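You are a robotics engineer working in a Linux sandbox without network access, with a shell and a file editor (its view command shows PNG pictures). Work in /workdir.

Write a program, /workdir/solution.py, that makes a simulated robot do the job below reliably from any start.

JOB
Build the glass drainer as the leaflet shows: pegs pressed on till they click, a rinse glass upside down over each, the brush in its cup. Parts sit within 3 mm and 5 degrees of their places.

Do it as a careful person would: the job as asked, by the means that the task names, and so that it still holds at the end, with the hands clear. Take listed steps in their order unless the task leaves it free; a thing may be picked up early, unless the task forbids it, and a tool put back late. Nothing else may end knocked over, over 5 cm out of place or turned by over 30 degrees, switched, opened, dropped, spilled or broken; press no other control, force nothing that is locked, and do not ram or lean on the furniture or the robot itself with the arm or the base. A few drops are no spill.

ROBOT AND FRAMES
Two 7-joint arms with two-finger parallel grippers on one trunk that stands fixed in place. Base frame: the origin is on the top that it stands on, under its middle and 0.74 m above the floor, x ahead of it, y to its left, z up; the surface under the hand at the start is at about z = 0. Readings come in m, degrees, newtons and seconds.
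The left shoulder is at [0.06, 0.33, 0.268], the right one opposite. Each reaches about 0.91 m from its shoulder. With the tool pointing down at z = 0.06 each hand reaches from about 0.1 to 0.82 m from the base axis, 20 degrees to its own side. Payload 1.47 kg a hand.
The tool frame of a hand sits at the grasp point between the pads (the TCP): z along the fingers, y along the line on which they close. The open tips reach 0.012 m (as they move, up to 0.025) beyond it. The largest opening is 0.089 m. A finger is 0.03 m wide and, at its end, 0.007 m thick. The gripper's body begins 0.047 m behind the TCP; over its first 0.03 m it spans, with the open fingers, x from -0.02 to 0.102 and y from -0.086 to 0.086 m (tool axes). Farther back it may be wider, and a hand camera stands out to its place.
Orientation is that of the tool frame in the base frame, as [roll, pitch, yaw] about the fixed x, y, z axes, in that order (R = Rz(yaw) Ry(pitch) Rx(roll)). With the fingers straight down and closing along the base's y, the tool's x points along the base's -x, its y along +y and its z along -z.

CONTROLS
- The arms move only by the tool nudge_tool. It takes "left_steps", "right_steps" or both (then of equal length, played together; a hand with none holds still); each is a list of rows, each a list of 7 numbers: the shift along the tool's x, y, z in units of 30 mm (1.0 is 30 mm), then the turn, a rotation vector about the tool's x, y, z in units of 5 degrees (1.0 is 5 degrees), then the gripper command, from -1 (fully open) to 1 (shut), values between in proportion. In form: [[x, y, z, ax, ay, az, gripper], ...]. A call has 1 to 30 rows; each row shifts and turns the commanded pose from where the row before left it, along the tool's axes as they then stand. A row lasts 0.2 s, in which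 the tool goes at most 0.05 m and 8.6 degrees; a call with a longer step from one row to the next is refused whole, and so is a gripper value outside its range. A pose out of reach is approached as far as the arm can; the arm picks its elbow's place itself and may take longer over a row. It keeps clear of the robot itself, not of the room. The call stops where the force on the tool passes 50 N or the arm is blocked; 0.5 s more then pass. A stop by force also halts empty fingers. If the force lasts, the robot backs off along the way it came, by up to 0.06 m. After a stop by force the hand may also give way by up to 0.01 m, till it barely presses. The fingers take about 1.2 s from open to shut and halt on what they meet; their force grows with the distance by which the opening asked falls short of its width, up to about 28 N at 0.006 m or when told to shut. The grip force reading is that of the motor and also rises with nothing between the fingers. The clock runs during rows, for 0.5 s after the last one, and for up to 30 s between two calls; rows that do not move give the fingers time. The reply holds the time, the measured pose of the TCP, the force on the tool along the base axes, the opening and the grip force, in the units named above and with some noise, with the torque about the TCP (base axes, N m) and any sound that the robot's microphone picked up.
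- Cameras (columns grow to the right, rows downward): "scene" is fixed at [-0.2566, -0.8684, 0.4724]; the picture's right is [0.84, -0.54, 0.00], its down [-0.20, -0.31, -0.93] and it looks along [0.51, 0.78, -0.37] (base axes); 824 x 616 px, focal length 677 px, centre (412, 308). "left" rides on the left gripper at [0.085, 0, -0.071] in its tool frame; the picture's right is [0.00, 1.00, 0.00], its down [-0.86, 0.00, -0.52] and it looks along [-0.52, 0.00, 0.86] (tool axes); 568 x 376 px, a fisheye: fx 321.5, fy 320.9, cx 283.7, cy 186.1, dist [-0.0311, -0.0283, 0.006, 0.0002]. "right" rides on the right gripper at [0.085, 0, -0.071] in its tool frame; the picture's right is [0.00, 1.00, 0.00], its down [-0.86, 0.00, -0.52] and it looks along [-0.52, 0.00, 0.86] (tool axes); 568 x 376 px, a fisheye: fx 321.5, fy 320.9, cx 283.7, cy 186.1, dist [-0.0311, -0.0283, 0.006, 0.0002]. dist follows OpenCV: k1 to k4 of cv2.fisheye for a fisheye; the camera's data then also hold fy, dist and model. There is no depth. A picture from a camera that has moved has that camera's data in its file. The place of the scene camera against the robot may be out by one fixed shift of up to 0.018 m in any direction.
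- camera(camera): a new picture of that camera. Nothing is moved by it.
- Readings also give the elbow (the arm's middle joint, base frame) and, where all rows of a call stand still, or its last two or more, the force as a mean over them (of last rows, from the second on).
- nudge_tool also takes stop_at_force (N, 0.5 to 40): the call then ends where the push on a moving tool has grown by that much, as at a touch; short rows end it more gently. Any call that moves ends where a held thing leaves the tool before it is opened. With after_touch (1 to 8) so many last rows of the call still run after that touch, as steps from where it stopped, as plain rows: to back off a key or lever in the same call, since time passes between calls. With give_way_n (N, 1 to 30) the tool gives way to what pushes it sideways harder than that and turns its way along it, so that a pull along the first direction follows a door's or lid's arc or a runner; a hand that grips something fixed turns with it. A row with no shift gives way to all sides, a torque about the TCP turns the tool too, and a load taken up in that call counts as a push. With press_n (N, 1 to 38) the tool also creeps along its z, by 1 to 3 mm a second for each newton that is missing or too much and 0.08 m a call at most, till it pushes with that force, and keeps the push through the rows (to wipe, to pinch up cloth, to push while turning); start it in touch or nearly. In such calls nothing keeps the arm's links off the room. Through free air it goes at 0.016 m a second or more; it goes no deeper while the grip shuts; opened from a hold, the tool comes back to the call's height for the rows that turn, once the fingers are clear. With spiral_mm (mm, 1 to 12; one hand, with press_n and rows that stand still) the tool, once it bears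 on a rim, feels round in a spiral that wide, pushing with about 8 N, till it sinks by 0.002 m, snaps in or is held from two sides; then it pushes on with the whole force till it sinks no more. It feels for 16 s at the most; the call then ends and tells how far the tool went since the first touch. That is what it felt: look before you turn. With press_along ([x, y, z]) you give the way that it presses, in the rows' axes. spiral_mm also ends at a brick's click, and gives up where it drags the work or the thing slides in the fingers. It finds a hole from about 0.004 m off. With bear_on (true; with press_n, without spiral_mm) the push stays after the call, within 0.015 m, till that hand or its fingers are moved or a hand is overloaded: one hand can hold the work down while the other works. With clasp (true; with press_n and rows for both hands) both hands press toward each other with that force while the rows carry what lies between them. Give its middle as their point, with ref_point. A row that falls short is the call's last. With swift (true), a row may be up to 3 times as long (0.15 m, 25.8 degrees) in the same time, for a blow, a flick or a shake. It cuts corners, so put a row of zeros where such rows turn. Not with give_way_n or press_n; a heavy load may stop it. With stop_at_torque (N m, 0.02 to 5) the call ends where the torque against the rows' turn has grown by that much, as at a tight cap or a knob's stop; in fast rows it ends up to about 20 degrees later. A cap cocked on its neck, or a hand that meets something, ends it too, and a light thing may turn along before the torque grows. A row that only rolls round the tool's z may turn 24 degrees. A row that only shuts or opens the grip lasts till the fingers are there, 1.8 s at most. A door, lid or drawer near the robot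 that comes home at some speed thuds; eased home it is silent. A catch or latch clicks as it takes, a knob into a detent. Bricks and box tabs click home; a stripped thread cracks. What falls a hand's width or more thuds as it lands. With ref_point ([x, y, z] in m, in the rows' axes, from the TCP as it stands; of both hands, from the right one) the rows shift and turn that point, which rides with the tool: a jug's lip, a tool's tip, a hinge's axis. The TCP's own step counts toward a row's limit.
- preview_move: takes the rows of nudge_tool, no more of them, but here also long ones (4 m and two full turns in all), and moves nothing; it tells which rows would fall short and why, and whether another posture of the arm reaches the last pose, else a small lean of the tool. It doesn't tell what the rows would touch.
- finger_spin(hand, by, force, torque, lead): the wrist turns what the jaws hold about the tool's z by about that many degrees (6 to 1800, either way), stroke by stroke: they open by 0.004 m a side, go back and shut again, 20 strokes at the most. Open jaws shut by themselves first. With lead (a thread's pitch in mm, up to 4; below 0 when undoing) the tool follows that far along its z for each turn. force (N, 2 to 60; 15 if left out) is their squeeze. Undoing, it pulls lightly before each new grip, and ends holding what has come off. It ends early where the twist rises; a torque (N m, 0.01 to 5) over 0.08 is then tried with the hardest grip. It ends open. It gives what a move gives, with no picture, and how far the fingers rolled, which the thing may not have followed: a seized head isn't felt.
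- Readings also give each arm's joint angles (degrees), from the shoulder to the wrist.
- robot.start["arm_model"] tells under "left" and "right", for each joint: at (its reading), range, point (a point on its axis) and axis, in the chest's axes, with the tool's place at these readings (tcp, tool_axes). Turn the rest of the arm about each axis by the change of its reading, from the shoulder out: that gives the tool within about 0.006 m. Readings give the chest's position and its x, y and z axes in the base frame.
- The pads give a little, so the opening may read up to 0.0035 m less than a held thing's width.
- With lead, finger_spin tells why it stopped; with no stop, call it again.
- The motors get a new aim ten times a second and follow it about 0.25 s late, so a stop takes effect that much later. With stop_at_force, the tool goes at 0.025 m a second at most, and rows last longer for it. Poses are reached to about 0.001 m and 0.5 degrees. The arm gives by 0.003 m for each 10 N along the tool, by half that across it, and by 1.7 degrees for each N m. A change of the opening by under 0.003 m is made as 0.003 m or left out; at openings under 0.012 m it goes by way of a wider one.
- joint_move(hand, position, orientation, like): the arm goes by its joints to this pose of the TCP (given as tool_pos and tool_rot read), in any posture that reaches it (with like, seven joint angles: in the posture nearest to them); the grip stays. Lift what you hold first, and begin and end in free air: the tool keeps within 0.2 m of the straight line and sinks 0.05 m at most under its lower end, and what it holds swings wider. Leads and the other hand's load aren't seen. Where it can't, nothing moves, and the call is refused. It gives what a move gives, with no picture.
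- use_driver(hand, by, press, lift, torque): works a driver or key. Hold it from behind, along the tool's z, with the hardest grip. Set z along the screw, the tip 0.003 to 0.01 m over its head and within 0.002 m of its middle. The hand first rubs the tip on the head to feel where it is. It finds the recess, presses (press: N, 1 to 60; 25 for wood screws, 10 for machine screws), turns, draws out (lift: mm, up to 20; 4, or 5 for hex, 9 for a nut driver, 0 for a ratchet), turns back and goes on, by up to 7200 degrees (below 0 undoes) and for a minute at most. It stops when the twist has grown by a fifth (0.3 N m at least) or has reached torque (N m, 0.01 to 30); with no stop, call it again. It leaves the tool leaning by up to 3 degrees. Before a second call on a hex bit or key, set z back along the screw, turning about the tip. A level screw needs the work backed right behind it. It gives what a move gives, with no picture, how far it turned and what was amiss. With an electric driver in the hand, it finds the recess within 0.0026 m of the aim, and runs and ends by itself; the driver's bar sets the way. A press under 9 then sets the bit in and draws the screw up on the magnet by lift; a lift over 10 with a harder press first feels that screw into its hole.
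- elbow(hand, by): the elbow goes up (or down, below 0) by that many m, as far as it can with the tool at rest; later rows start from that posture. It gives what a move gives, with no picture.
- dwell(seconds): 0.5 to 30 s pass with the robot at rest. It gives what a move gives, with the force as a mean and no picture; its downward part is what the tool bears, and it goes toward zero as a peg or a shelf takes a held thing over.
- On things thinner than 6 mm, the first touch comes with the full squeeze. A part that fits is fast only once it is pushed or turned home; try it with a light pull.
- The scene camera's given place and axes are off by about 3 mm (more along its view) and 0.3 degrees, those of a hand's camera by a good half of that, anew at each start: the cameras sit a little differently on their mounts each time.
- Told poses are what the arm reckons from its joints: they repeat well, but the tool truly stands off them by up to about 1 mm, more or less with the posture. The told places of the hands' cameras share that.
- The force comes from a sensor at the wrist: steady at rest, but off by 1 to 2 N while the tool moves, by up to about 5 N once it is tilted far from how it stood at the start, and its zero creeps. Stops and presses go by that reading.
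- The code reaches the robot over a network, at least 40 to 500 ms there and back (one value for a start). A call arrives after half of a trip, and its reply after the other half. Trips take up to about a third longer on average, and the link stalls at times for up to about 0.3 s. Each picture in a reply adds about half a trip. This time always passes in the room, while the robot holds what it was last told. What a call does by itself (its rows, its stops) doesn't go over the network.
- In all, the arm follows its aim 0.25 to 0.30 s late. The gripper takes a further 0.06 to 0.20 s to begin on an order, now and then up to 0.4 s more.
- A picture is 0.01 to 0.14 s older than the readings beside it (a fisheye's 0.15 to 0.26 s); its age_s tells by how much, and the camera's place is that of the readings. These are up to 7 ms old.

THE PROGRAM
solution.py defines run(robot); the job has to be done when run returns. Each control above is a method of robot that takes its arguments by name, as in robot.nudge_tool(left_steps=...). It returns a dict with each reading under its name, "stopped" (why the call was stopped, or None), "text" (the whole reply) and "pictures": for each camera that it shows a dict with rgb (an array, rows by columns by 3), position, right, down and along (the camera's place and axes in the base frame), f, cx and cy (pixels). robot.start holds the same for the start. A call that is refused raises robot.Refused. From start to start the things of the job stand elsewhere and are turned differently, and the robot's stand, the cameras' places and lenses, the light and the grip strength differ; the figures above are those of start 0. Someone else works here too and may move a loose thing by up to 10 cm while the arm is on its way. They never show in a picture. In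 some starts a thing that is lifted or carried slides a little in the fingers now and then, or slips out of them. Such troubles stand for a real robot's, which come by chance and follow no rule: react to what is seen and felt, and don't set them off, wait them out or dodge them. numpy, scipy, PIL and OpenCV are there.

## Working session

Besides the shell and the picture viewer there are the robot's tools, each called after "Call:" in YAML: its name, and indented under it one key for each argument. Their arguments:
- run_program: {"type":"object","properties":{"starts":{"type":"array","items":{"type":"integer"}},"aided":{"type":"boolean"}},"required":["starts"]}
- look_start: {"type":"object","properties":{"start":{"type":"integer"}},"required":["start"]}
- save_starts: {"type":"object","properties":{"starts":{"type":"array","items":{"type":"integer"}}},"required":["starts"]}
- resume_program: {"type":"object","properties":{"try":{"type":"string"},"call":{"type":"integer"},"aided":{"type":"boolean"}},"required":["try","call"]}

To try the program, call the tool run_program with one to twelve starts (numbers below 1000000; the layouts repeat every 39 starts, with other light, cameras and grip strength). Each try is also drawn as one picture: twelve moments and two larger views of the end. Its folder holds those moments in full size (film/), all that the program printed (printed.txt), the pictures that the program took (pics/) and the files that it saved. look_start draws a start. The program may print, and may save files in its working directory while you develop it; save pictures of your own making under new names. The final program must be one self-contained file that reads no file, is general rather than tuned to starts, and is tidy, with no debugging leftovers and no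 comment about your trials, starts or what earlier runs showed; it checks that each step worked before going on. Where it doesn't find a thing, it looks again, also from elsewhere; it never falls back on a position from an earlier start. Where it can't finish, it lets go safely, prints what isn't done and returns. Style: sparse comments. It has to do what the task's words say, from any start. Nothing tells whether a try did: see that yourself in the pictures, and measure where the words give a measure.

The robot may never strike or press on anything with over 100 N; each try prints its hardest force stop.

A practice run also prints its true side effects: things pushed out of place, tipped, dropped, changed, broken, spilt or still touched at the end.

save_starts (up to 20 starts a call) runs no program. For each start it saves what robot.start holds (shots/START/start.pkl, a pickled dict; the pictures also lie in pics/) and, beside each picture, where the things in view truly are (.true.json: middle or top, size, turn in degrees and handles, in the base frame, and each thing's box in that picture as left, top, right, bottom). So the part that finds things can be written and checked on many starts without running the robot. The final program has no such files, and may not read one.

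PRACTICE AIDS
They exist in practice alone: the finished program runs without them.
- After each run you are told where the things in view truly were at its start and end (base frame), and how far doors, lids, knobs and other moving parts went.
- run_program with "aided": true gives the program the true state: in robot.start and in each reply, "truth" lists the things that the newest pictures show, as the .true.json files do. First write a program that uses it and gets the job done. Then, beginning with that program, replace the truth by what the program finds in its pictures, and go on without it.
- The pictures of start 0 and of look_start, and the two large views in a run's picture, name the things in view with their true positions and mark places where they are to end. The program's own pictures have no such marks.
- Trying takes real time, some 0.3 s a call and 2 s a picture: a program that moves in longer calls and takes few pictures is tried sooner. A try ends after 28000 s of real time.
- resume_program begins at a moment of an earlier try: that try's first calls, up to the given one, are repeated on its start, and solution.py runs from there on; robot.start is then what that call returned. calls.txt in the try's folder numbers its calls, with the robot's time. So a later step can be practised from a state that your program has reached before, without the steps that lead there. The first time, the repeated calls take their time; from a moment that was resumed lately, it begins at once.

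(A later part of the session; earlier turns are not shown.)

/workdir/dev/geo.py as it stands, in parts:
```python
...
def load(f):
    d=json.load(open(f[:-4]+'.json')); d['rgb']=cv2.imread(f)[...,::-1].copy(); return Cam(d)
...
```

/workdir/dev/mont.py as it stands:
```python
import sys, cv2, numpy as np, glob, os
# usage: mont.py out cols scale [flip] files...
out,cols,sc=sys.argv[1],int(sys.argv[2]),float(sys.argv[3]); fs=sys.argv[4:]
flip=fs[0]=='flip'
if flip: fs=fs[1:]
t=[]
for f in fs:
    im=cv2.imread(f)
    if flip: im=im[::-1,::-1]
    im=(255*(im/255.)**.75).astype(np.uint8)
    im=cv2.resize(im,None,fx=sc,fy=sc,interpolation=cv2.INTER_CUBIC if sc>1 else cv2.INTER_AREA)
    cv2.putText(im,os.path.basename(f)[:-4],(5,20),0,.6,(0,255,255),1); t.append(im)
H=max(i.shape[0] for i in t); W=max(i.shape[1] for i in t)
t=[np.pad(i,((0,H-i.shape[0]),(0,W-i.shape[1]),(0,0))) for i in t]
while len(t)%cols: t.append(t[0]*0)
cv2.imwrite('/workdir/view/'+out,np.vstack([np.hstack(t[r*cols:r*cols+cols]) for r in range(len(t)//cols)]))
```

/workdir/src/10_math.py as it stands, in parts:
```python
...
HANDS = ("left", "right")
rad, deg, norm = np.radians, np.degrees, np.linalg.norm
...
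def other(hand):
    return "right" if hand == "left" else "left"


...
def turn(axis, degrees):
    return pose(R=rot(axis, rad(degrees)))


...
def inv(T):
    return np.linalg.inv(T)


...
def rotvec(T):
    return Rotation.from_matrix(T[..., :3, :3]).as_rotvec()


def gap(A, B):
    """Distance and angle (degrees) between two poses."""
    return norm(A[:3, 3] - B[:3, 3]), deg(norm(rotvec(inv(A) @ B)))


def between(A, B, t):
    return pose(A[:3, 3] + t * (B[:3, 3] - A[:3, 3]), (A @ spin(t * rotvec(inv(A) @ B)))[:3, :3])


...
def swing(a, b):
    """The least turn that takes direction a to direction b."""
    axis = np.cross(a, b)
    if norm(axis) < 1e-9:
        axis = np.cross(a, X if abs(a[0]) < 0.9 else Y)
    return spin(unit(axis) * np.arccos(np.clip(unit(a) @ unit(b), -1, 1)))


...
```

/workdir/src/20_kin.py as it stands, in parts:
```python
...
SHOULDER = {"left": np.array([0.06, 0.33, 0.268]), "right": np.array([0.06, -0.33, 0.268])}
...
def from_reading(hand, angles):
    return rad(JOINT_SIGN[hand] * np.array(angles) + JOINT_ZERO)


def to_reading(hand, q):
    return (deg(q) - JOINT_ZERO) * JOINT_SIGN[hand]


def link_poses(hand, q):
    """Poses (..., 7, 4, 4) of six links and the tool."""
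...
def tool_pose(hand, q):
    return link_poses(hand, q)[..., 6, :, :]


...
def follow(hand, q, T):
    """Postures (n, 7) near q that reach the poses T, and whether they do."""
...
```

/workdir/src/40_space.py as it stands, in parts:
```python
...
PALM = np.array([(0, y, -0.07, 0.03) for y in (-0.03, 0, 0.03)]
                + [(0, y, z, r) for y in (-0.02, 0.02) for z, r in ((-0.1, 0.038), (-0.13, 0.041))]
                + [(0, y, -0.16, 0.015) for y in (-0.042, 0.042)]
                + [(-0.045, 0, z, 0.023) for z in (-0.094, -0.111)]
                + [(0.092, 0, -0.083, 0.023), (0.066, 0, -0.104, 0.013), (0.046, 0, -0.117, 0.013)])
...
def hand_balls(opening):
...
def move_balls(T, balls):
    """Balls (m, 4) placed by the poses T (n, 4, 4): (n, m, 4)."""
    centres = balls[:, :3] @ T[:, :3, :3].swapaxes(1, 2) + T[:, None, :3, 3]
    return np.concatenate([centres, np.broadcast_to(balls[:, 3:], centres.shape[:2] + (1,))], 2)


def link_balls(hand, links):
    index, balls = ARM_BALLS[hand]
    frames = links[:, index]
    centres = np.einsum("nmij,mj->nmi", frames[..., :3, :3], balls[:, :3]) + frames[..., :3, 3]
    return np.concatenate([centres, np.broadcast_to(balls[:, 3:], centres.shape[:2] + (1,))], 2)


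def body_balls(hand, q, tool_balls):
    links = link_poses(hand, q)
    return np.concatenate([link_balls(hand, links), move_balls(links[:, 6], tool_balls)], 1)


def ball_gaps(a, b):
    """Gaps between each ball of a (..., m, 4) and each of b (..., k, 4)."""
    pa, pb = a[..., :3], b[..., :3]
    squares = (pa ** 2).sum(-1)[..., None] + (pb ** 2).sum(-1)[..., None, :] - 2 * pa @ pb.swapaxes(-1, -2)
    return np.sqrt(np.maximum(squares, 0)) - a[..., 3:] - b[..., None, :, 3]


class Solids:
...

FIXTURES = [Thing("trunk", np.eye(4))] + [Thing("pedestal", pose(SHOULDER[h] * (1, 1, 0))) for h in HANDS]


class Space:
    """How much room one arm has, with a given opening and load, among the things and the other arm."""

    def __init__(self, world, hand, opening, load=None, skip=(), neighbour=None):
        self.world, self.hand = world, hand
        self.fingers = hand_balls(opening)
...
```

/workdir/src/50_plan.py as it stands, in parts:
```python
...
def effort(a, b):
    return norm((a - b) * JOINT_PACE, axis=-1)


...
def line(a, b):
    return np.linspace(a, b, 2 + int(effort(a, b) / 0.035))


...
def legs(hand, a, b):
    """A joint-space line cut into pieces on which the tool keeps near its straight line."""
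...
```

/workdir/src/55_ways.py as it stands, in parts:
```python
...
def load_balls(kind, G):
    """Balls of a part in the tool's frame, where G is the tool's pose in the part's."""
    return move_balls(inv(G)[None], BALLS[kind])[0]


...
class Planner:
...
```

View /workdir/view/a.jpg

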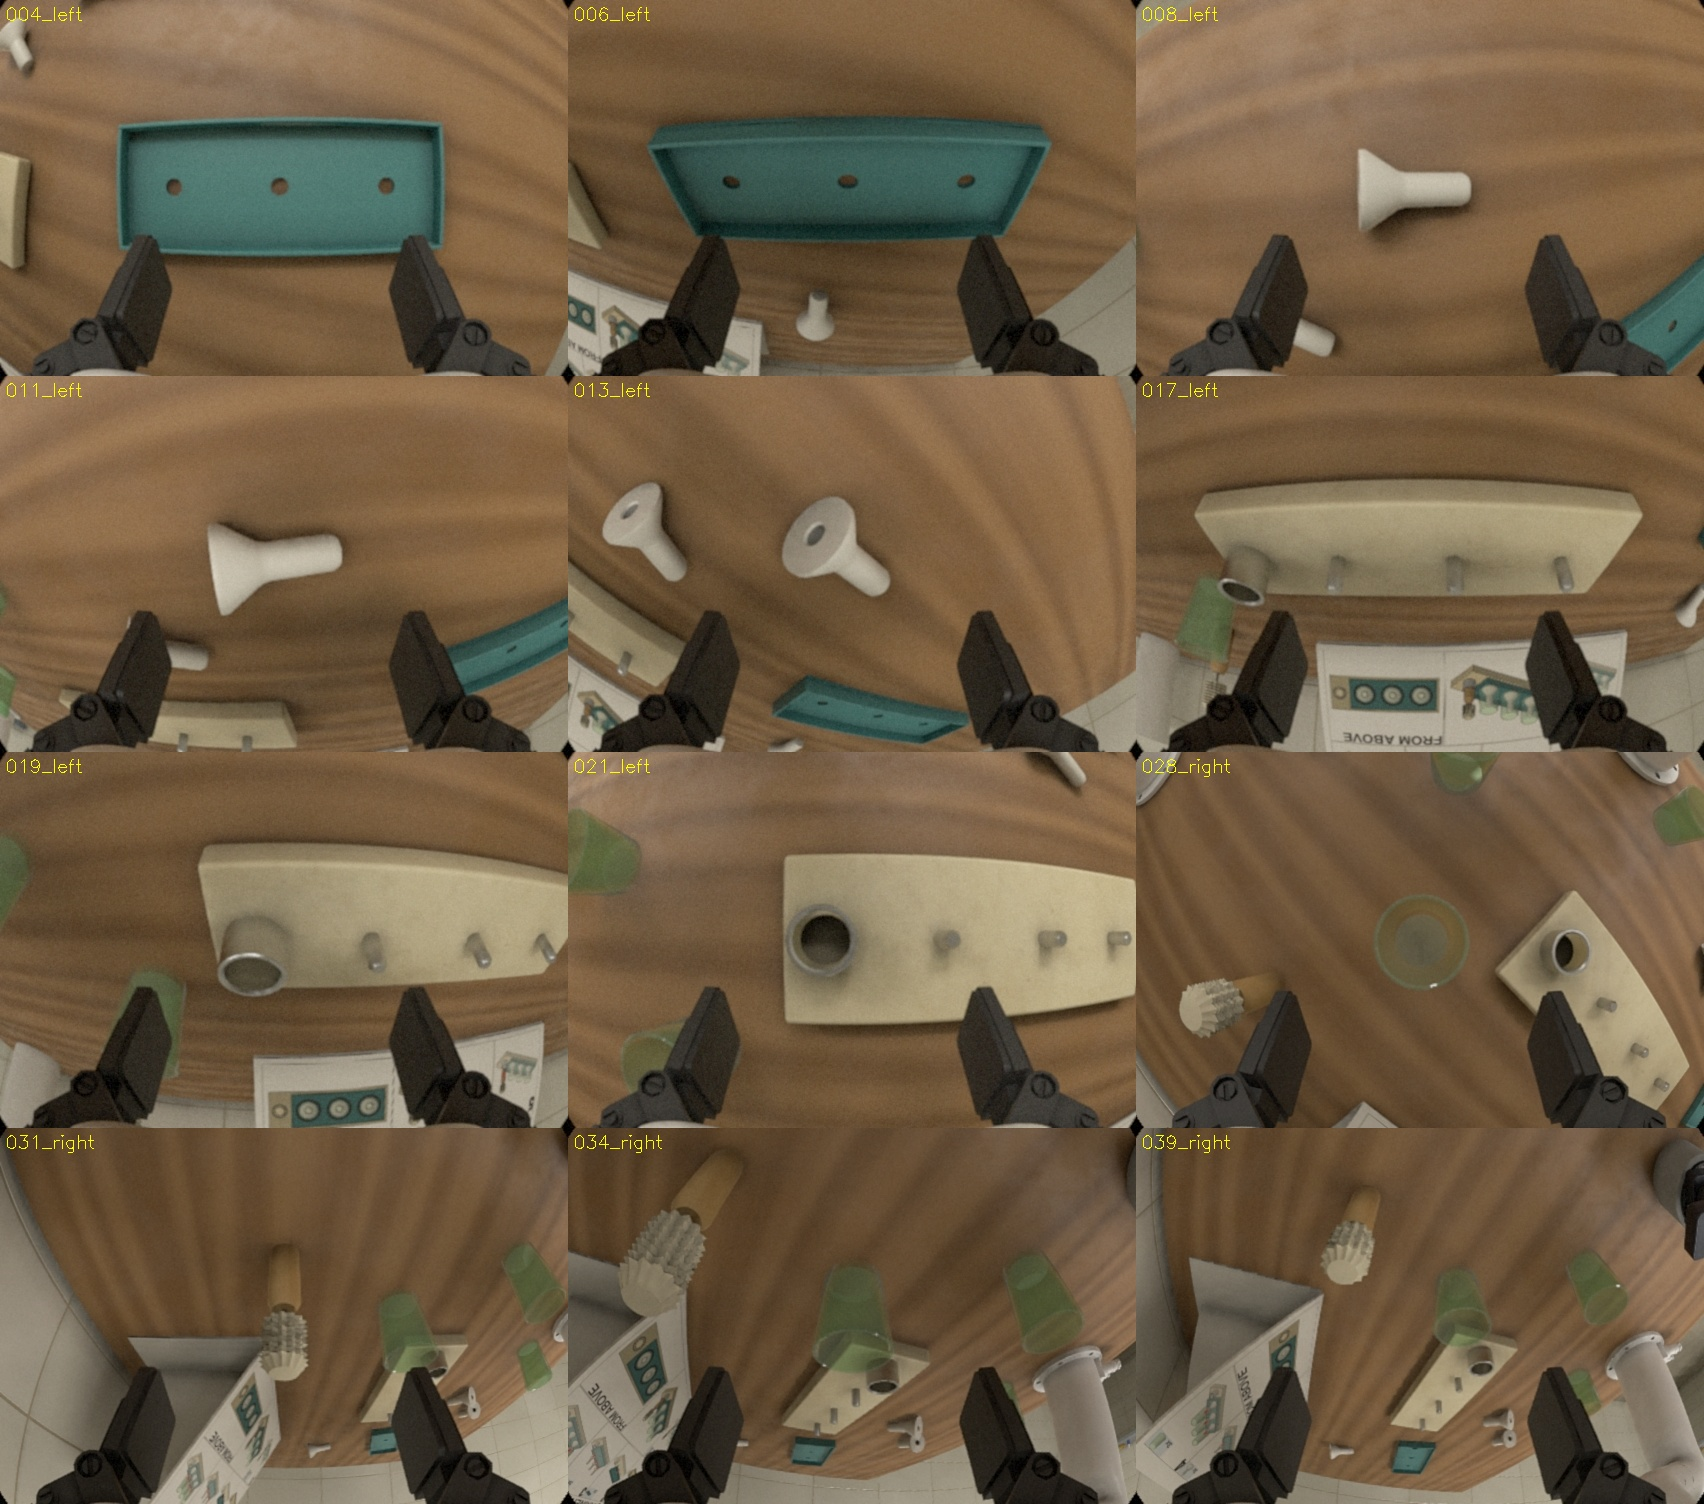

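```bash
cd /workdir; cat > /tmp/col.py <<'E'
import sys; sys.path.insert(0,'dev')
from geo import *
T=[]
for s in range(39):
  row=[]
  for h in('left','right'):
    c=load(f'shots/{s}/pics/000_{h}.png'); im=cv2.GaussianBlur(c.rgb.astype(np.float32),(0,0),1.5)+2
    L=np.log(im); a=L[...,0]-L[...,1]; b=L[...,1]-L[...,2]
    m=(a>.2)&(a<.65)&(b>.25)&(b<.8)&(im[...,0]>45)
    row.append('%s f%.2f a%.2f/%.3f b%.2f/%.3f G%3d(%d-%d) n%.1f'%(h[0],m.mean(),np.median(a[m]),a[m].std(),np.median(b[m]),b[m].std(),np.median(im[...,1][m]),*np.percentile(im[...,1][m],[2,98]),(c.rgb[...,1]-cv2.GaussianBlur(c.rgb[...,1].astype(np.float32),(0,0),1.5))[m].std()) if m.any() else 'none')
  print(s,*row,sep=' | ')
E
python3 /tmp/col.py; python3 dev/mont.py a.jpg 6 .5 $(for s in 0 1 3 5 7 8 9 11 13 14 16 17 19 22 25 28 31 36; do echo shots/$s/pics/000_left.png shots/$s/pics/000_right.png; done); cat /tmp/off_*.txt
```

```text
0 | l f0.53 a0.34/0.023 b0.51/0.056 G 55(40-68) n2.4 | r f0.46 a0.35/0.026 b0.52/0.058 G 51(37-68) n2.2
1 | l f0.54 a0.36/0.026 b0.52/0.052 G 85(56-112) n3.1 | r f0.39 a0.40/0.035 b0.54/0.064 G 46(36-65) n2.0
2 | l f0.56 a0.34/0.024 b0.51/0.052 G 79(53-105) n2.6 | r f0.43 a0.36/0.027 b0.53/0.056 G 53(39-79) n2.1
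3 | l f0.55 a0.37/0.030 b0.55/0.065 G 53(39-73) n1.9 | r f0.21 a0.33/0.028 b0.49/0.060 G 53(38-65) n2.4
4 | l f0.53 a0.32/0.022 b0.52/0.056 G 58(42-81) n2.0 | r f0.37 a0.34/0.029 b0.52/0.063 G 56(40-78) n3.1
5 | l f0.56 a0.37/0.025 b0.54/0.051 G 78(53-100) n2.4 | r f0.36 a0.36/0.028 b0.55/0.059 G 58(44-85) n2.1
6 | l f0.32 a0.33/0.042 b0.50/0.113 G 54(36-99) n2.7 | r f0.53 a0.36/0.031 b0.51/0.076 G 66(39-89) n2.1
7 | l f0.60 a0.37/0.024 b0.59/0.055 G 59(36-74) n2.0 | r f0.15 a0.34/0.027 b0.54/0.059 G 54(40-69) n3.1
8 | l f0.50 a0.37/0.027 b0.53/0.054 G 78(52-99) n2.9 | r f0.42 a0.29/0.020 b0.46/0.053 G 76(49-105) n2.1
9 | l f0.51 a0.36/0.027 b0.56/0.060 G 52(36-69) n2.7 | r f0.27 a0.33/0.024 b0.50/0.052 G 54(40-70) n2.1
10 | l f0.54 a0.31/0.020 b0.56/0.050 G 65(45-88) n1.8 | r f0.30 a0.33/0.026 b0.52/0.052 G 55(36-68) n2.3
11 | l f0.53 a0.32/0.021 b0.45/0.048 G 82(58-110) n2.5 | r f0.48 a0.34/0.023 b0.47/0.048 G 62(44-86) n2.0
12 | l f0.53 a0.33/0.025 b0.55/0.060 G 60(38-82) n2.7 | r f0.30 a0.34/0.028 b0.57/0.058 G 56(38-79) n2.9
13 | l f0.55 a0.34/0.025 b0.52/0.055 G 66(42-87) n2.7 | r f0.37 a0.31/0.022 b0.51/0.053 G 46(35-62) n2.0
14 | l f0.55 a0.32/0.022 b0.53/0.053 G 67(46-92) n2.3 | r f0.43 a0.33/0.028 b0.56/0.067 G 44(34-67) n2.1
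15 | l f0.51 a0.36/0.028 b0.57/0.059 G 64(45-88) n2.9 | r f0.42 a0.33/0.025 b0.55/0.056 G 60(44-82) n2.7
16 | l f0.60 a0.37/0.024 b0.57/0.053 G 71(41-91) n2.3 | r f0.28 a0.34/0.025 b0.52/0.057 G 64(44-89) n2.8
17 | l f0.53 a0.31/0.020 b0.49/0.049 G 74(50-100) n1.5 | r f0.45 a0.33/0.022 b0.50/0.053 G 64(46-83) n2.3
18 | l f0.54 a0.34/0.025 b0.50/0.057 G 60(40-81) n2.3 | r f0.34 a0.36/0.031 b0.51/0.059 G 56(41-77) n3.3
19 | l f0.52 a0.36/0.025 b0.60/0.059 G 57(38-75) n1.9 | r f0.11 a0.36/0.032 b0.55/0.066 G 63(47-77) n3.3
20 | l f0.52 a0.35/0.026 b0.56/0.058 G 55(38-73) n1.3 | r f0.46 a0.44/0.061 b0.65/0.097 G 40(30-71) n3.2
21 | l f0.66 a0.44/0.075 b0.63/0.093 G 65(43-123) n3.1 | r f0.43 a0.38/0.034 b0.60/0.071 G 50(37-77) n2.1
22 | l f0.48 a0.32/0.020 b0.52/0.049 G 57(43-71) n1.2 | r f0.59 a0.30/0.018 b0.46/0.047 G 80(53-98) n1.6
23 | l f0.53 a0.34/0.026 b0.58/0.061 G 57(41-77) n2.3 | r f0.44 a0.32/0.023 b0.57/0.058 G 51(37-65) n1.8
24 | l f0.51 a0.37/0.028 b0.56/0.062 G 56(37-83) n2.2 | r f0.47 a0.34/0.025 b0.52/0.056 G 62(42-79) n2.6
25 | l f0.48 a0.28/0.019 b0.45/0.049 G 65(47-84) n1.6 | r f0.30 a0.31/0.023 b0.50/0.055 G 54(39-73) n1.9
26 | l f0.58 a0.32/0.020 b0.51/0.050 G 74(49-94) n1.8 | r f0.33 a0.34/0.025 b0.52/0.056 G 49(36-71) n2.4
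27 | l f0.59 a0.36/0.027 b0.56/0.068 G 63(40-83) n1.4 | r f0.42 a0.34/0.025 b0.51/0.054 G 59(40-71) n2.6
28 | l f0.52 a0.32/0.023 b0.54/0.057 G 68(42-100) n1.9 | r f0.35 a0.34/0.027 b0.53/0.060 G 56(39-83) n2.7
29 | l f0.32 a0.35/0.043 b0.45/0.097 G 69(42-106) n2.8 | r f0.59 a0.36/0.038 b0.50/0.087 G 69(45-99) n2.6
30 | l f0.41 a0.38/0.029 b0.54/0.048 G 80(56-104) n2.5 | r f0.37 a0.35/0.027 b0.52/0.054 G 54(41-75) n2.7
31 | l f0.57 a0.31/0.021 b0.51/0.057 G 58(36-76) n1.5 | r f0.31 a0.32/0.026 b0.50/0.063 G 54(39-83) n2.3
32 | l f0.36 a0.41/0.036 b0.55/0.050 G 74(51-95) n2.9 | r f0.37 a0.36/0.028 b0.52/0.052 G 67(45-88) n2.4
33 | l f0.55 a0.41/0.037 b0.54/0.065 G 69(46-99) n2.6 | r f0.44 a0.38/0.035 b0.52/0.070 G 51(36-81) n2.6
34 | l f0.51 a0.37/0.029 b0.56/0.062 G 56(37-77) n2.1 | r f0.45 a0.35/0.028 b0.53/0.062 G 55(38-78) n2.2
35 | l f0.58 a0.36/0.024 b0.49/0.049 G 82(51-104) n2.2 | r f0.32 a0.31/0.022 b0.53/0.050 G 65(45-96) n2.4
36 | l f0.55 a0.31/0.021 b0.47/0.050 G 68(47-90) n2.4 | r f0.45 a0.30/0.024 b0.47/0.057 G 55(40-78) n2.3
37 | l f0.53 a0.35/0.027 b0.55/0.061 G 66(45-87) n2.2 | r f0.29 a0.32/0.026 b0.52/0.063 G 53(39-76) n2.4
38 | l f0.55 a0.38/0.029 b0.59/0.064 G 55(35-77) n2.5 | r f0.25 a0.39/0.040 b0.55/0.069 G 58(38-81) n4.1
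6 46s pa:l0(0.5) pe:l24>67(2.8) pe:r0(1.2) pe:r24>67(3.1) pe:r0(1.6) pe:l15>15(3.4) pe:r24>67(3.1) pe:r0(1.6) gl:r0H0(0.0) gl:r0H0(0.0) gl:l14H0(0.8) br:r0(0.0)
8 35s pa:l0(0.2) pe:l24>67(2.6) pe:r0(1.2) pe:l24>67(2.7) pe:r0(1.2) pe:l14>69(3.2) pe:r0(1.2) gl:l0H0(0.0) gl:r0H0(0.0) gl:r14H0(0.8) br:r0(0.1)
10 25s pa:r0(0.3) pe:l24>67(3.0) pe:r0(1.2) pe:l14>69(3.2) pe:r0(1.2) pe:l14>69(3.2) pe:r0(1.2) gl:l0H0(0.0) gl:l0H0(0.0) gl:l0H0(0.6) br:r0(0.0)
12 39s pa:l14(2.7) pe:l35>67(2.7) pe:l0(1.2) pe:l24>67(2.9) pe:l0(1.2) pe:l24>67(3.2) pe:l0(1.1) gl:r0H0(0.1) gl:r0H0(0.0) gl:r14H0(0.8) br:r14(1.6)
7 20s pa:l0(1.0) pe:l35>67(2.4) pe:l0(1.4) pe:l14>69(5.2) pe:l0(1.7) peg:FAIL gl:l0H0(0.3) gl:l14H0(0.8) glass:FAIL br:r0(0.0)
9 32s pa:l0(0.2) pe:l35>67(2.8) pe:l0(1.5) pe:l24>67(3.2) pe:l0(1.6) pe:r14>69(3.6) pe:l0(1.7) gl:l0H0(0.0) gl:r0H0(0.5) gl:r14H0(1.5) br:r0(0.1)
11 37s pa:l0(0.1) pe:l24>67(3.1) pe:l0(1.2) pe:r14>69(3.4) pe:r0(1.1) pe:l24>67(4.2) pe:r0(1.1) gl:r0H0(0.0) gl:r0H0(0.0) gl:r0H0(0.4) br:r0(0.0)
13 55s pa:l0(0.3) pe:l24>67(3.1) pe:l0(1.5) pe:l24>67(3.7) pe:l0(1.6) pe:r0>0(2.9) pe:r35>67(2.6) pe:l0(1.6) gl:l0H0(0.0) gl:l0H0(0.0) gl:r0H0(0.2) br:r0(0.0)
```

View /workdir/view/a.jpg

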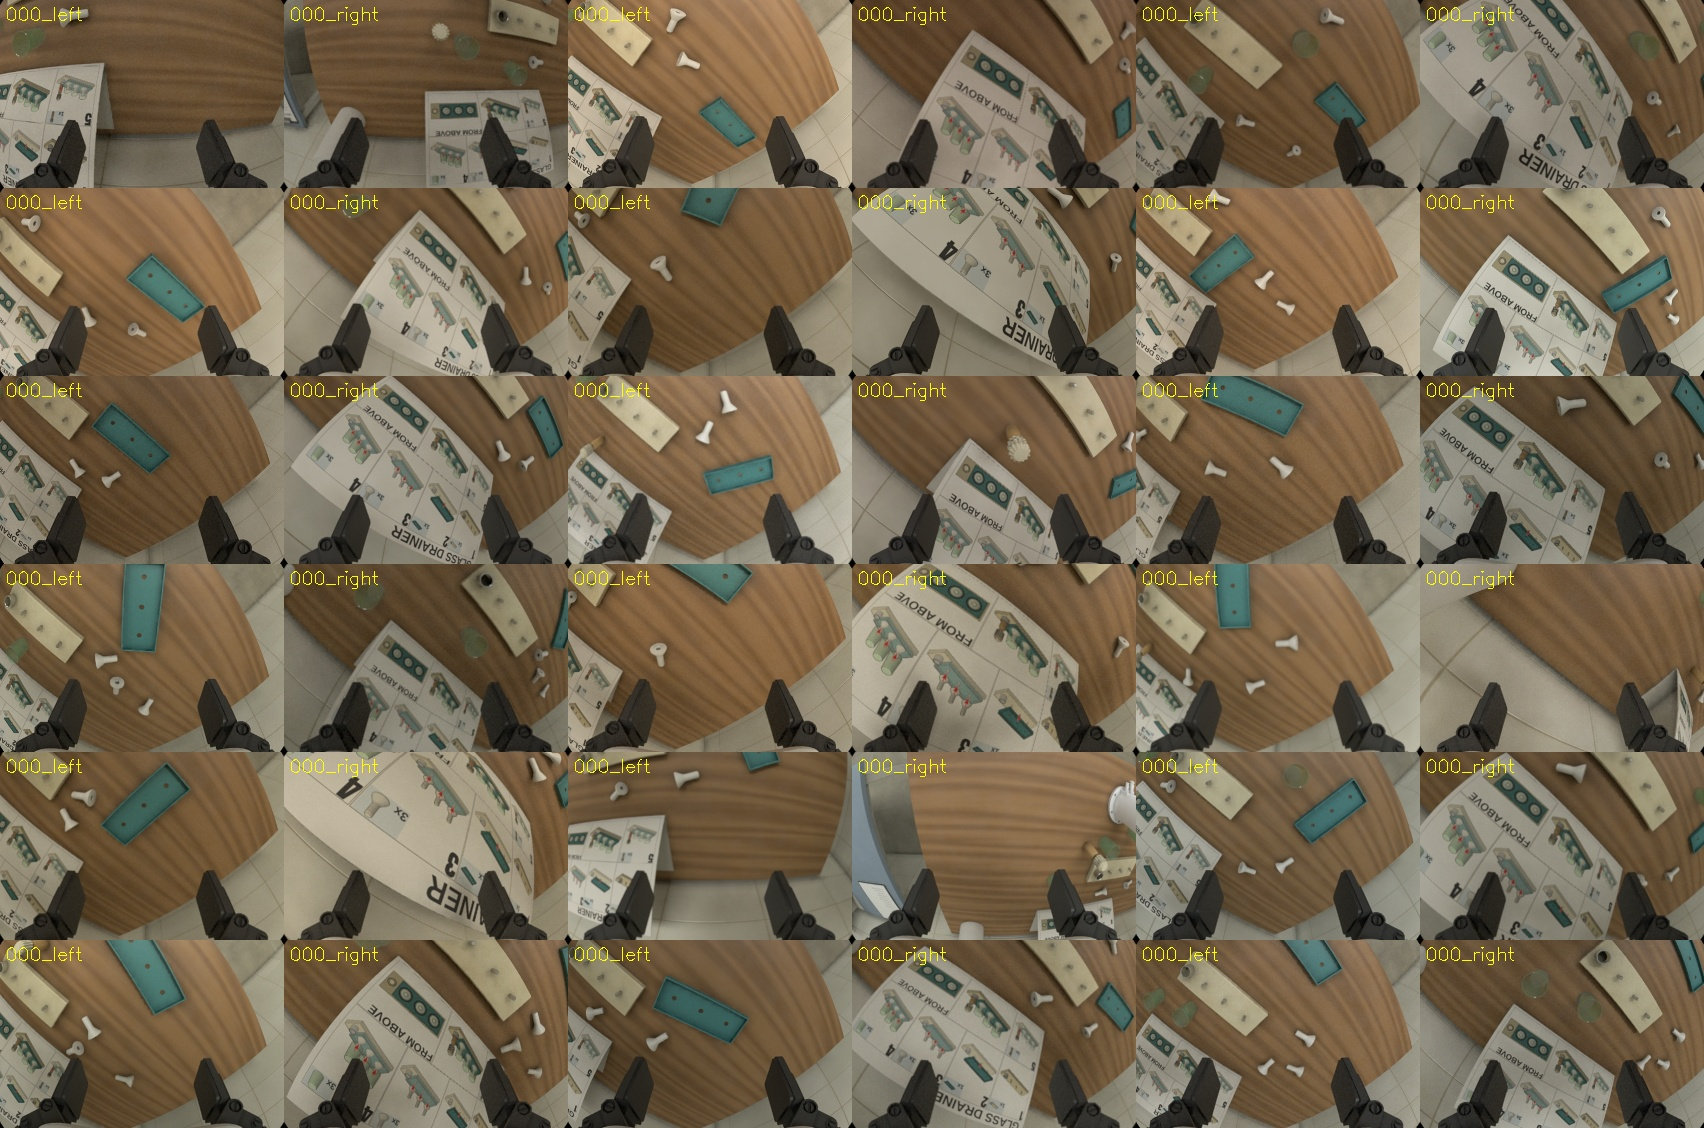

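```bash
cd /workdir; python3 dev/mont.py a.jpg 4 .75 $(for s in 6 20 21 29 32 33 30 38; do echo shots/$s/pics/000_left.png shots/$s/pics/000_right.png; done)
```

```text
(no output)
```

View /workdir/view/a.jpg

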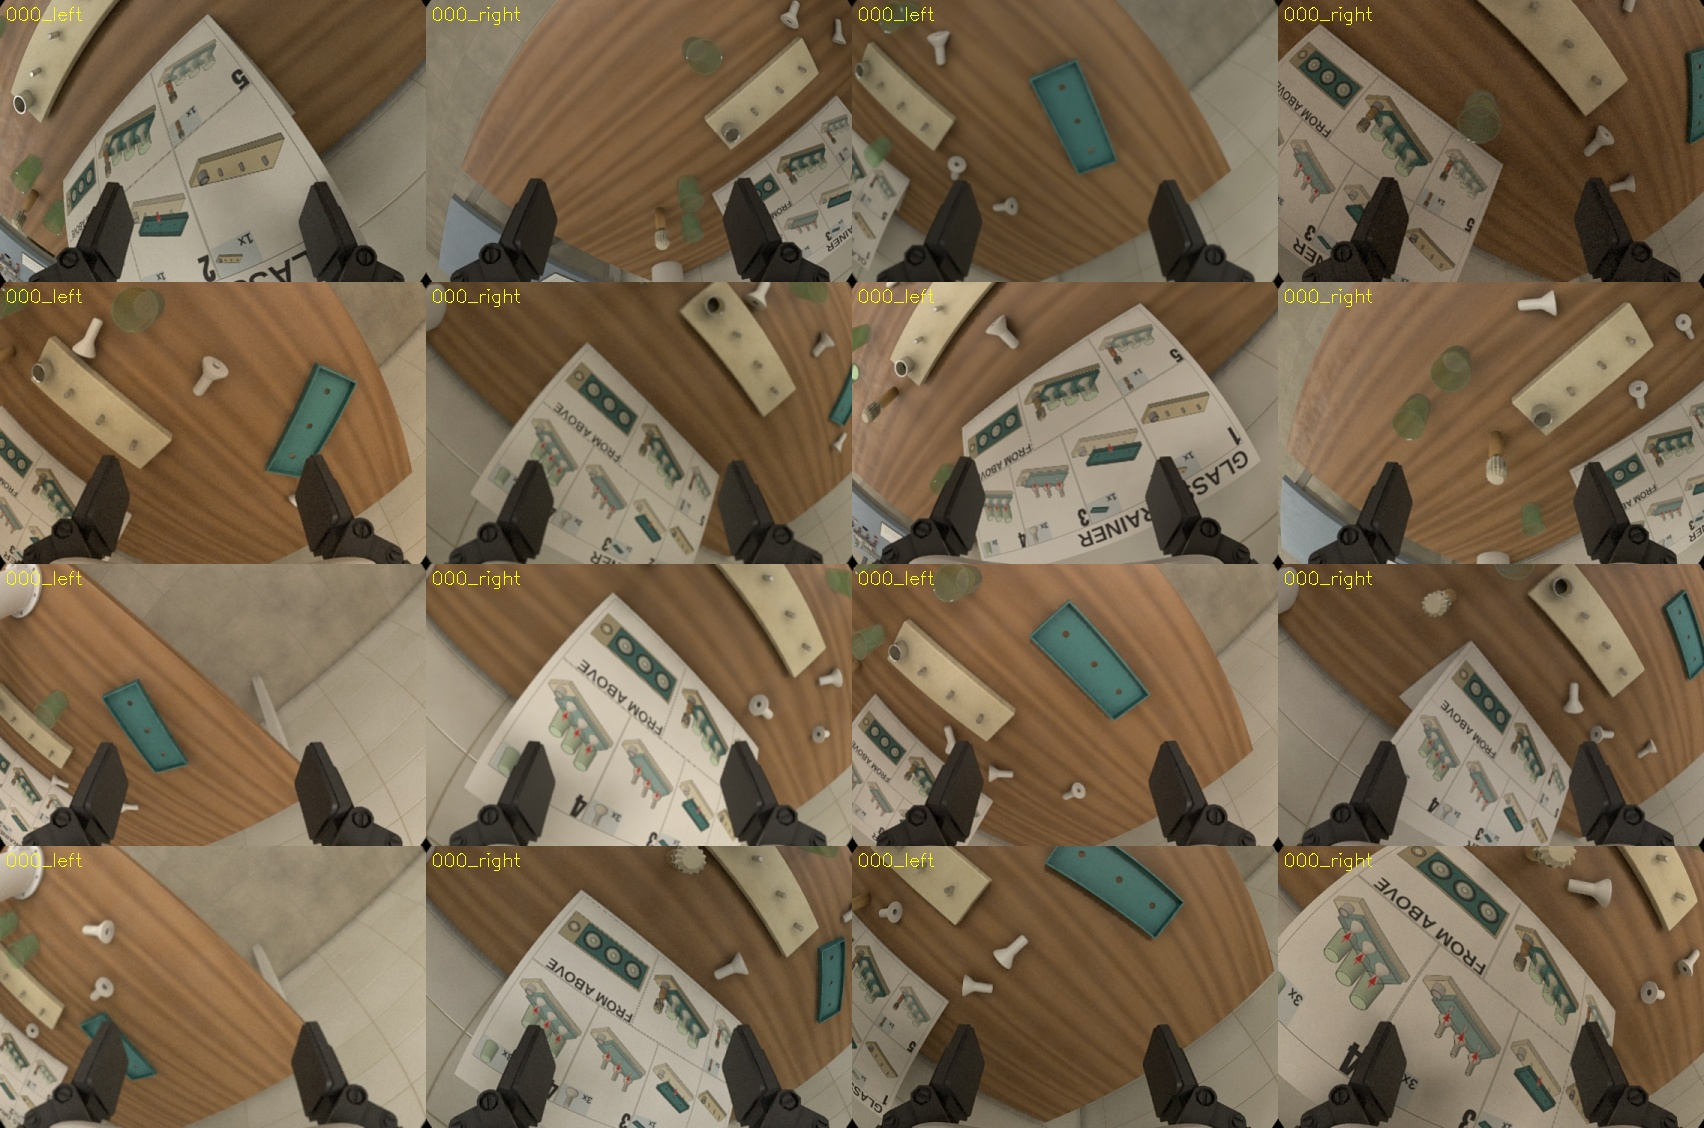

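```bash
cd /workdir; cat > src/60_view.py <<'E'


# ---------------------------------------------------------------- pictures

MOUNT = pose([0.08507, 0, -0.0705]) @ turn(2, 90) @ turn(0, -31.15)
RING = np.stack([np.cos(np.arange(16) * np.pi / 8), np.sin(np.arange(16) * np.pi / 8)], 1)


def sample(image, uv):
    """The image's values at any array of pixel positions."""
    flat = np.clip(uv.reshape(-1, 2), -9, 9000).astype(np.float32)
    rows = np.resize(flat, (len(flat) // 1000 + 1, 1000, 2))
    out = cv2.remap(image, rows, None, cv2.INTER_LINEAR, borderMode=cv2.BORDER_CONSTANT)
    return out.reshape(-1, *image.shape[2:])[:len(flat)].reshape(uv.shape[:-1] + image.shape[2:])


def disc(size):
    return cv2.getStructuringElement(cv2.MORPH_ELLIPSE, (size, size))


class View:
    """A hand camera's picture, where it was taken, and how far each pixel sees before it meets the robot."""

    def __init__(self, picture, hand, opening, balls):
        axes = Rotation.from_matrix(np.array([picture[k] for k in ("right", "down", "along")]).T)
        self.T = self.told = pose(picture["position"], axes.as_matrix())
        self.tool = self.told @ inv(MOUNT)
        self.hand, self.opening = hand, opening
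        self.focal = np.array([picture["f"], picture["fy"]])
        self.centre, self.dist = np.array([picture["cx"], picture["cy"]]), picture["dist"]
        self.rgb = np.asarray(picture["rgb"], np.uint8)
        self.depth = np.full(self.rgb.shape[:2], 9.0, np.float32)
        self.paint(balls)
        self.paint(move_balls(self.tool[None], hand_balls(opening)[len(PALM):] + (0, 0, 0, 0.003))[0])
        self.depth[-12:] = 0
        log = np.log(cv2.GaussianBlur(self.rgb.astype(np.float32), (0, 0), 1.2) + 3)
        self.chroma = log[..., :2] - log[..., 1:]
        self.light = log[..., 1]

    @property
    def eye(self):
        return self.T[:3, 3]

    def project(self, points):
        p = (points - self.eye) @ self.T[:3, :3]
        r = np.hypot(p[..., 0], p[..., 1]) + 1e-12
        angle = np.minimum(np.arctan2(r, p[..., 2]), 1.35)
        bent = angle * np.polyval([*self.dist[::-1], 1], angle ** 2)
        return p[..., :2] * (bent / r)[..., None] * self.focal + self.centre

    def paint(self, balls):
        span = norm(balls[:, :3] - self.eye, axis=1)
        for i in np.argsort(-span):
            way, radius = (balls[i, :3] - self.eye) / span[i], balls[i, 3]
            if span[i] > 1.05 * radius and way @ self.T[:3, 2] > 0.1:
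                across = swing(Z, way)[:3, :2].T * np.tan(np.arcsin(radius / span[i]))
                outline = self.project(self.eye + way + RING @ across)
                cv2.fillPoly(self.depth, [np.round(outline).astype(np.int32)], float(span[i]))

    def shows(self, points):
        """Whether the points are in the picture with no part of the robot before them."""
        return sample(cv2.erode(self.depth, disc(3)), self.project(points)) > norm(points - self.eye, axis=-1) + 0.5

    def wood(self):
        """The bench's own chroma and light here, and the pixels that show it."""
        free = self.depth > 5
        a, b = self.chroma[..., 0], self.chroma[..., 1]
        brown = free & (a > 0.26) & (a < 0.7) & (b > 0.35) & (b < 0.9)
        if brown.mean() < 0.02:
            return None, np.zeros_like(free)
        tone = np.array([np.median(a[brown]), np.median(b[brown]), np.median(self.light[brown])])
        return tone, free & (a > 0.62 * tone[0]) & (b > 0.45 * tone[1])


# ---------------------------------------------------------------- the bench and what stands on it

CELL = 0.01
CELLS = np.dstack(np.meshgrid(np.arange(-0.9, 1.3, CELL), np.arange(-1.3, 1.3, CELL), [0.0])).reshape(260, -1, 3)
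CLUTTER_HEIGHT = 0.28


def cell_of(points):
    return (points[..., :2] - CELLS[0, 0, :2]) / CELL


def hull_of(points):
    mask = np.zeros(CELLS.shape[:2], np.uint8)
    cv2.fillConvexPoly(mask, cv2.convexHull(np.round(cell_of(points)).astype(np.int32)), 1)
    return mask


def depth_in(mask):
    return cv2.distanceTransform(mask.astype(np.uint8), cv2.DIST_L2, 5) * np.float32(CELL)


class World:
    """The things found so far. The arms stay over the bench seen, and high over whatever else hides it."""

    def __init__(self, balls):
        self.things = []
        self.wood = np.zeros(CELLS.shape[:2], bool)
        self.looks = np.zeros(CELLS.shape[:2])
        self.span = np.min([norm(CELLS - SHOULDER[hand] * (1, 1, 0), axis=2) for hand in HANDS], 0)
        stood = balls[:, None, :2] + (balls[:, None, 3:] + 0.02) * RING
        self.stood = np.concatenate([stood.reshape(-1, 2), CELLS[self.span < 0.2, :2]])
        self.update()

    def all(self, kind):
        return [thing for thing in self.things if thing.kind == kind]

    @property
    def base(self):
        return self.all("base")[0]

    def absorb(self, view):
        span = norm(CELLS - view.eye, axis=2)
        shown = view.shows(CELLS) & (span < 2.6 * view.eye[2])
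        wood = shown & (sample(view.wood()[1].astype(np.float32), view.project(CELLS)) > 0.9)
        _, labels, stats, _ = cv2.connectedComponentsWithStats(wood.astype(np.uint8), connectivity=4)
        self.wood |= wood & (stats[labels, cv2.CC_STAT_AREA] > 120)
        self.looks += shown * np.clip((0.95 - span) / 0.3, 0, 1)

    def update(self):
        outline = np.concatenate([CELLS[self.wood, :2], CELLS[self.span < 0.06, :2]])
        bench, open_side = hull_of(outline), []
        for leaflet in self.all("leaflet"):
            open_side = [CELLS[self.span < 0.2, :2] - 0.25 * leaflet.T[:2, 1]]
        room = hull_of(np.concatenate([outline, self.stood, *open_side]))
        known = Solids(FIXTURES + self.things).distance(CELLS + 0.003 * Z) < 0.025
        clutter = ~self.wood & ~known & (self.span > 0.17)
        clutter = cv2.morphologyEx((clutter & (room > 0)).astype(np.uint8), cv2.MORPH_OPEN, disc(7))
        self.bench_depth, self.room_depth, self.clutter_gap = depth_in(bench), depth_in(room), depth_in(1 - clutter)

    def beyond(self, points):
        """Distance from the points to the walls and to things that are not of the kit."""
        cells = cell_of(points)
        over = np.hypot(sample(self.clutter_gap, cells), np.maximum(points[..., 2] - CLUTTER_HEIGHT, 0))
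        return np.minimum(sample(self.room_depth, cells), over)

    def inside(self, points):
        return sample(self.bench_depth, cell_of(points)) - 0.02

    def spots(self, skip):
        """Places on the bench, and the free room round each."""
        points = CELLS[::2, ::2][self.bench_depth[::2, ::2] > 0.09] + 0.01 * Z
        room = Solids(FIXTURES + [t for t in self.things if t not in skip]).distance(points)
        return points[:, :2], np.minimum(room, self.beyond(points))
E
cat > src/65_body.py <<'E'


# ---------------------------------------------------------------- moving the arms

FOLDED = rad([[0, -35, 0, 140, 0, 75, 0], [0, -12, 0, 115, 0, 77, 0], [0, -10, 0, 70, 0, 100, 0]])


class Mishap(Exception):
    pass


class Hold:
    """A part in the fingers: the tool's pose in the part's frame, and the width held."""

    def __init__(self, thing, G, width):
        self.thing, self.G, self.width = thing, G, width


class Body:
    def __init__(self, robot):
        self.robot, self.reply = robot, robot.start
        self.asked = dict.fromkeys(HANDS, FULL_OPENING)
        self.holds = dict.fromkeys(HANDS)
        self.world = World(np.concatenate([self.balls(hand) for hand in HANDS]))
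        self.planner = Planner(self.world)

    def pose(self, hand):
        axes = Rotation.from_euler("xyz", self.reply[f"{hand}_tool_rot"], degrees=True)
        return pose(self.reply[f"{hand}_tool_pos"], axes.as_matrix())

    def joints(self, hand):
        return from_reading(hand, self.reply[f"{hand}_joint angles"])

    def opening(self, hand):
        return self.reply[f"{hand}_gripper_width"]

    def force(self, hand):
        return np.array(self.reply[f"{hand}_wrist_force"])

    def load(self, hand):
        hold = self.holds[hand]
        return load_balls(hold.thing.kind, hold.G) if hold else np.zeros((0, 4))

    def balls(self, hand, q=None):
        q = self.joints(hand)[None] if q is None else q
        return body_balls(hand, q, np.concatenate([hand_balls(self.opening(hand)), self.load(hand)])).reshape(-1, 4)

    def space(self, hand, alone=False):
        neighbour = None if alone else self.balls(other(hand))
        return Space(self.world, hand, self.opening(hand), self.load(hand), neighbour=neighbour)

    def nudge(self, hand, steps, **options):
        grip = float(np.clip(1 - 2 * self.asked[hand] / FULL_OPENING, -1, 1))
        rows = [[*map(float, S[:3, 3] / 0.03), *map(float, deg(rotvec(S)) / 5), grip] for S in steps]
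        self.reply = self.robot.nudge_tool(**{f"{hand}_steps": rows}, **options)
        return self.reply["stopped"]

    def fingers(self, hand, opening):
        if opening != self.asked[hand]:
            self.asked[hand] = opening
            self.nudge(hand, [np.eye(4)])

    def rest(self, seconds=0.5):
        self.reply = self.robot.dwell(seconds=seconds)

    def slide(self, hand, T, pace=0.025, **options):
        """A straight move of the tool; returns why it stopped short, if it did."""
        start = self.pose(hand)
        distance, angle = gap(start, T)
        count = int(np.clip(np.ceil(max(distance / pace, angle / 6)), 1, 30))
        poses = [between(start, T, t) for t in np.linspace(0, 1, count + 1)]
        return self.nudge(hand, [inv(a) @ b for a, b in zip(poses, poses[1:])], **options)

    def move(self, hand, T, pace=0.025, **options):
        stopped = self.slide(hand, T, pace, **options)
        if stopped or gap(self.pose(hand), T)[0] > 0.008:
            raise Mishap(f"the {hand} hand stopped short ({stopped})")

    def shift(self, hand, by):
        self.slide(hand, pose(by) @ self.pose(hand))

    def walk(self, hand, path):
        for goal in path:
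            for q in legs(hand, self.joints(hand), goal):
                T = tool_pose(hand, q)
                angles = Rotation.from_matrix(T[:3, :3]).as_euler("xyz", degrees=True)
                try:
                    self.reply = self.robot.joint_move(hand=hand, position=T[:3, 3].tolist(),
                                                       orientation=angles.tolist(), like=to_reading(hand, q).tolist())
                except self.robot.Refused as refusal:
                    self.planner.refused.append((hand, path[-1]))
                    raise Mishap(f"the {hand} arm refused a move ({refusal})")
                if self.reply["stopped"] or abs(self.joints(hand) - q).max() > rad(20):
                    self.planner.refused.append((hand, path[-1]))
                    raise Mishap(f"the {hand} arm did not get there ({self.reply['stopped']})")

    def route(self, hand, goal, alone=False):
        return route(self.space(hand, alone), self.joints(hand), goal, self.planner.rng)

    def clear(self, hand, postures, room):
        return ball_gaps(self.balls(hand, np.array(postures)), self.balls(other(hand))).min() > room

    def travel(self, hand, goal, *then):
        """Goes to a posture through free air; the other arm gives way, also for the postures that follow."""
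        path = self.route(hand, goal, alone=True)
        if path:
            swept = np.concatenate([line(a, b)[::3] for a, b in zip([self.joints(hand), *path], path)] + [[goal, *then]])
            if not self.clear(hand, swept, 0.035):
                if not self.holds[other(hand)]:
                    self.park(other(hand), self.balls(hand, swept), self.balls(hand, np.array([goal, *then])))
                path = self.route(hand, goal) if self.clear(hand, [goal], 0.01) else None
        if not path:
            self.planner.refused.append((hand, goal))
            raise Mishap(f"the {hand} arm finds no free way")
        self.walk(hand, path)

    def park(self, hand, swept, needed):
        """Folds an arm away from the balls that the other arm will sweep and needs."""
        now = self.joints(hand)
        q = np.array([(j, *shape[1:6], now[6]) for shape in FOLDED for j in rad(np.arange(-160, 161, 10))])
        room = self.space(hand).room(q)
        balls = self.balls(hand, q).reshape(len(q), -1, 4)[:, 9::2]
        apart = np.array([(ball_gaps(b, swept).min(), ball_gaps(b, needed).min()) for b in balls])
        cost = 0.25 * effort(q, now) + 30 * np.maximum(0, 0.05 - room) + 15 * np.maximum(0, 0.2 - apart).sum(1)
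        for i in np.argsort(cost):
            path = room[i] > TRAVEL_ROOM and self.route(hand, q[i])
            if path:
                return self.walk(hand, path)

    def view(self, hand, picture=None):
        if picture is None:
            self.rest()
            picture = self.robot.camera(camera=hand)["pictures"][hand]
        own = link_balls(hand, link_poses(hand, self.joints(hand)[None]))[0]
        return View(picture, hand, self.opening(hand), np.concatenate([own, self.balls(other(hand)), FIXTURE_BALLS]))
E
python3 - <<'E'
s=open('/workdir/src/40_space.py').read()
s=s.replace('''for h in HANDS]


class Space''','''for h in HANDS]
FIXTURE_BALLS = np.array([(*SHOULDER[h][:2], z, 0.055) for h in HANDS for z in (0.01, 0.05, 0.1, 0.15)]
                         + [(0, 0, z, 0.055) for z in (0.02, 0.06)]
                         + [(x, 0, 0.105, 0.04) for x in np.linspace(-0.1, 0.07, 5)]
                         + [(0.026 - 0.255 * z, 0, z, 0.028) for z in np.arange(0.14, 0.7, 0.03)])


class Space''')
open('/workdir/src/40_space.py','w').write(s)
E
cat /tmp/off_*.txt | sort -n | tail -n +9
```

```text
14 34s pa:l0(0.4) pe:l24>67(2.8) pe:l0(1.2) pe:l24>67(2.8) pe:l0(1.2) pe:l24>67(2.8) pe:l0(1.1) gl:r0H0(0.0) gl:l0H0(0.0) gl:r0H0(0.0) br:r0(0.0)
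15 34s pa:l0(1.1) pe:l24>67(2.6) pe:l0(1.2) pe:l14>69(3.1) pe:r0(1.1) pe:l14>69(3.5) pe:r0(1.1) gl:r0H0(0.1) gl:r0H0(0.1) gl:l0H0(0.3) br:l0(0.0)
16 27s pa:l0(2.2) pe:l35>67(2.4) pe:l0(1.4) pe:l0>0(4.1) pe:l14>69(3.9) pe:l0(1.7) peg:FAIL gl:l0H0(0.0) gl:l0H0(0.0) gl:r14H0(1.3) br:r0(0.1)
17 30s pa:l0(0.9) pe:l24>67(2.8) pe:l0(1.2) pe:l24>67(2.8) pe:r0(1.1) pe:r35>49(3.9) pe:l0(1.1) gl:r0H0(0.0) gl:r0H0(0.1) gl:r14H0(0.9) br:r0(0.0)
18 39s pa:l0(0.1) pe:l24>67(2.8) pe:l0(1.2) pe:l14>69(3.6) pe:l0(1.1) pe:r0>0(3.4) pe:r14>69(3.2) pe:l0(1.2) gl:r0H0(0.0) gl:r0H0(0.1) gl:r14H0(0.8) br:l0(0.0)
19 41s pa:l0(0.8) pe:r14>69(4.1) pe:l0(1.9) pe:r14>69(4.5) pe:l0(2.1) pe:r0>0(4.4) pe:l14>69(4.1) pe:l0(1.7) gl:l0H0(0.1) gl:r0H0(0.5) gl:r0H0(0.9) br:l0(0.2)
20 41s pa:l0(0.0) pe:l24>67(3.7) pe:l0(2.2) pe:l24>67(4.0) pe:l0(2.6) pe:r14>69(5.1) pe:l0(2.3) gl:l0H0(0.0) gl:l0H0(0.0) gl:r0H0(0.0) br:r0(0.3)
21 55s pa:l0(0.1) pe:l24>67(2.8) pe:l0(1.2) pe:l14>69(3.5) pe:l0(1.2) pe:r15>15(3.7) pe:l14>69(3.4) pe:l0(1.1) gl:r0H0(0.0) gl:l0H0(0.0) gl:r14H0(0.8) br:l0(0.0)
```

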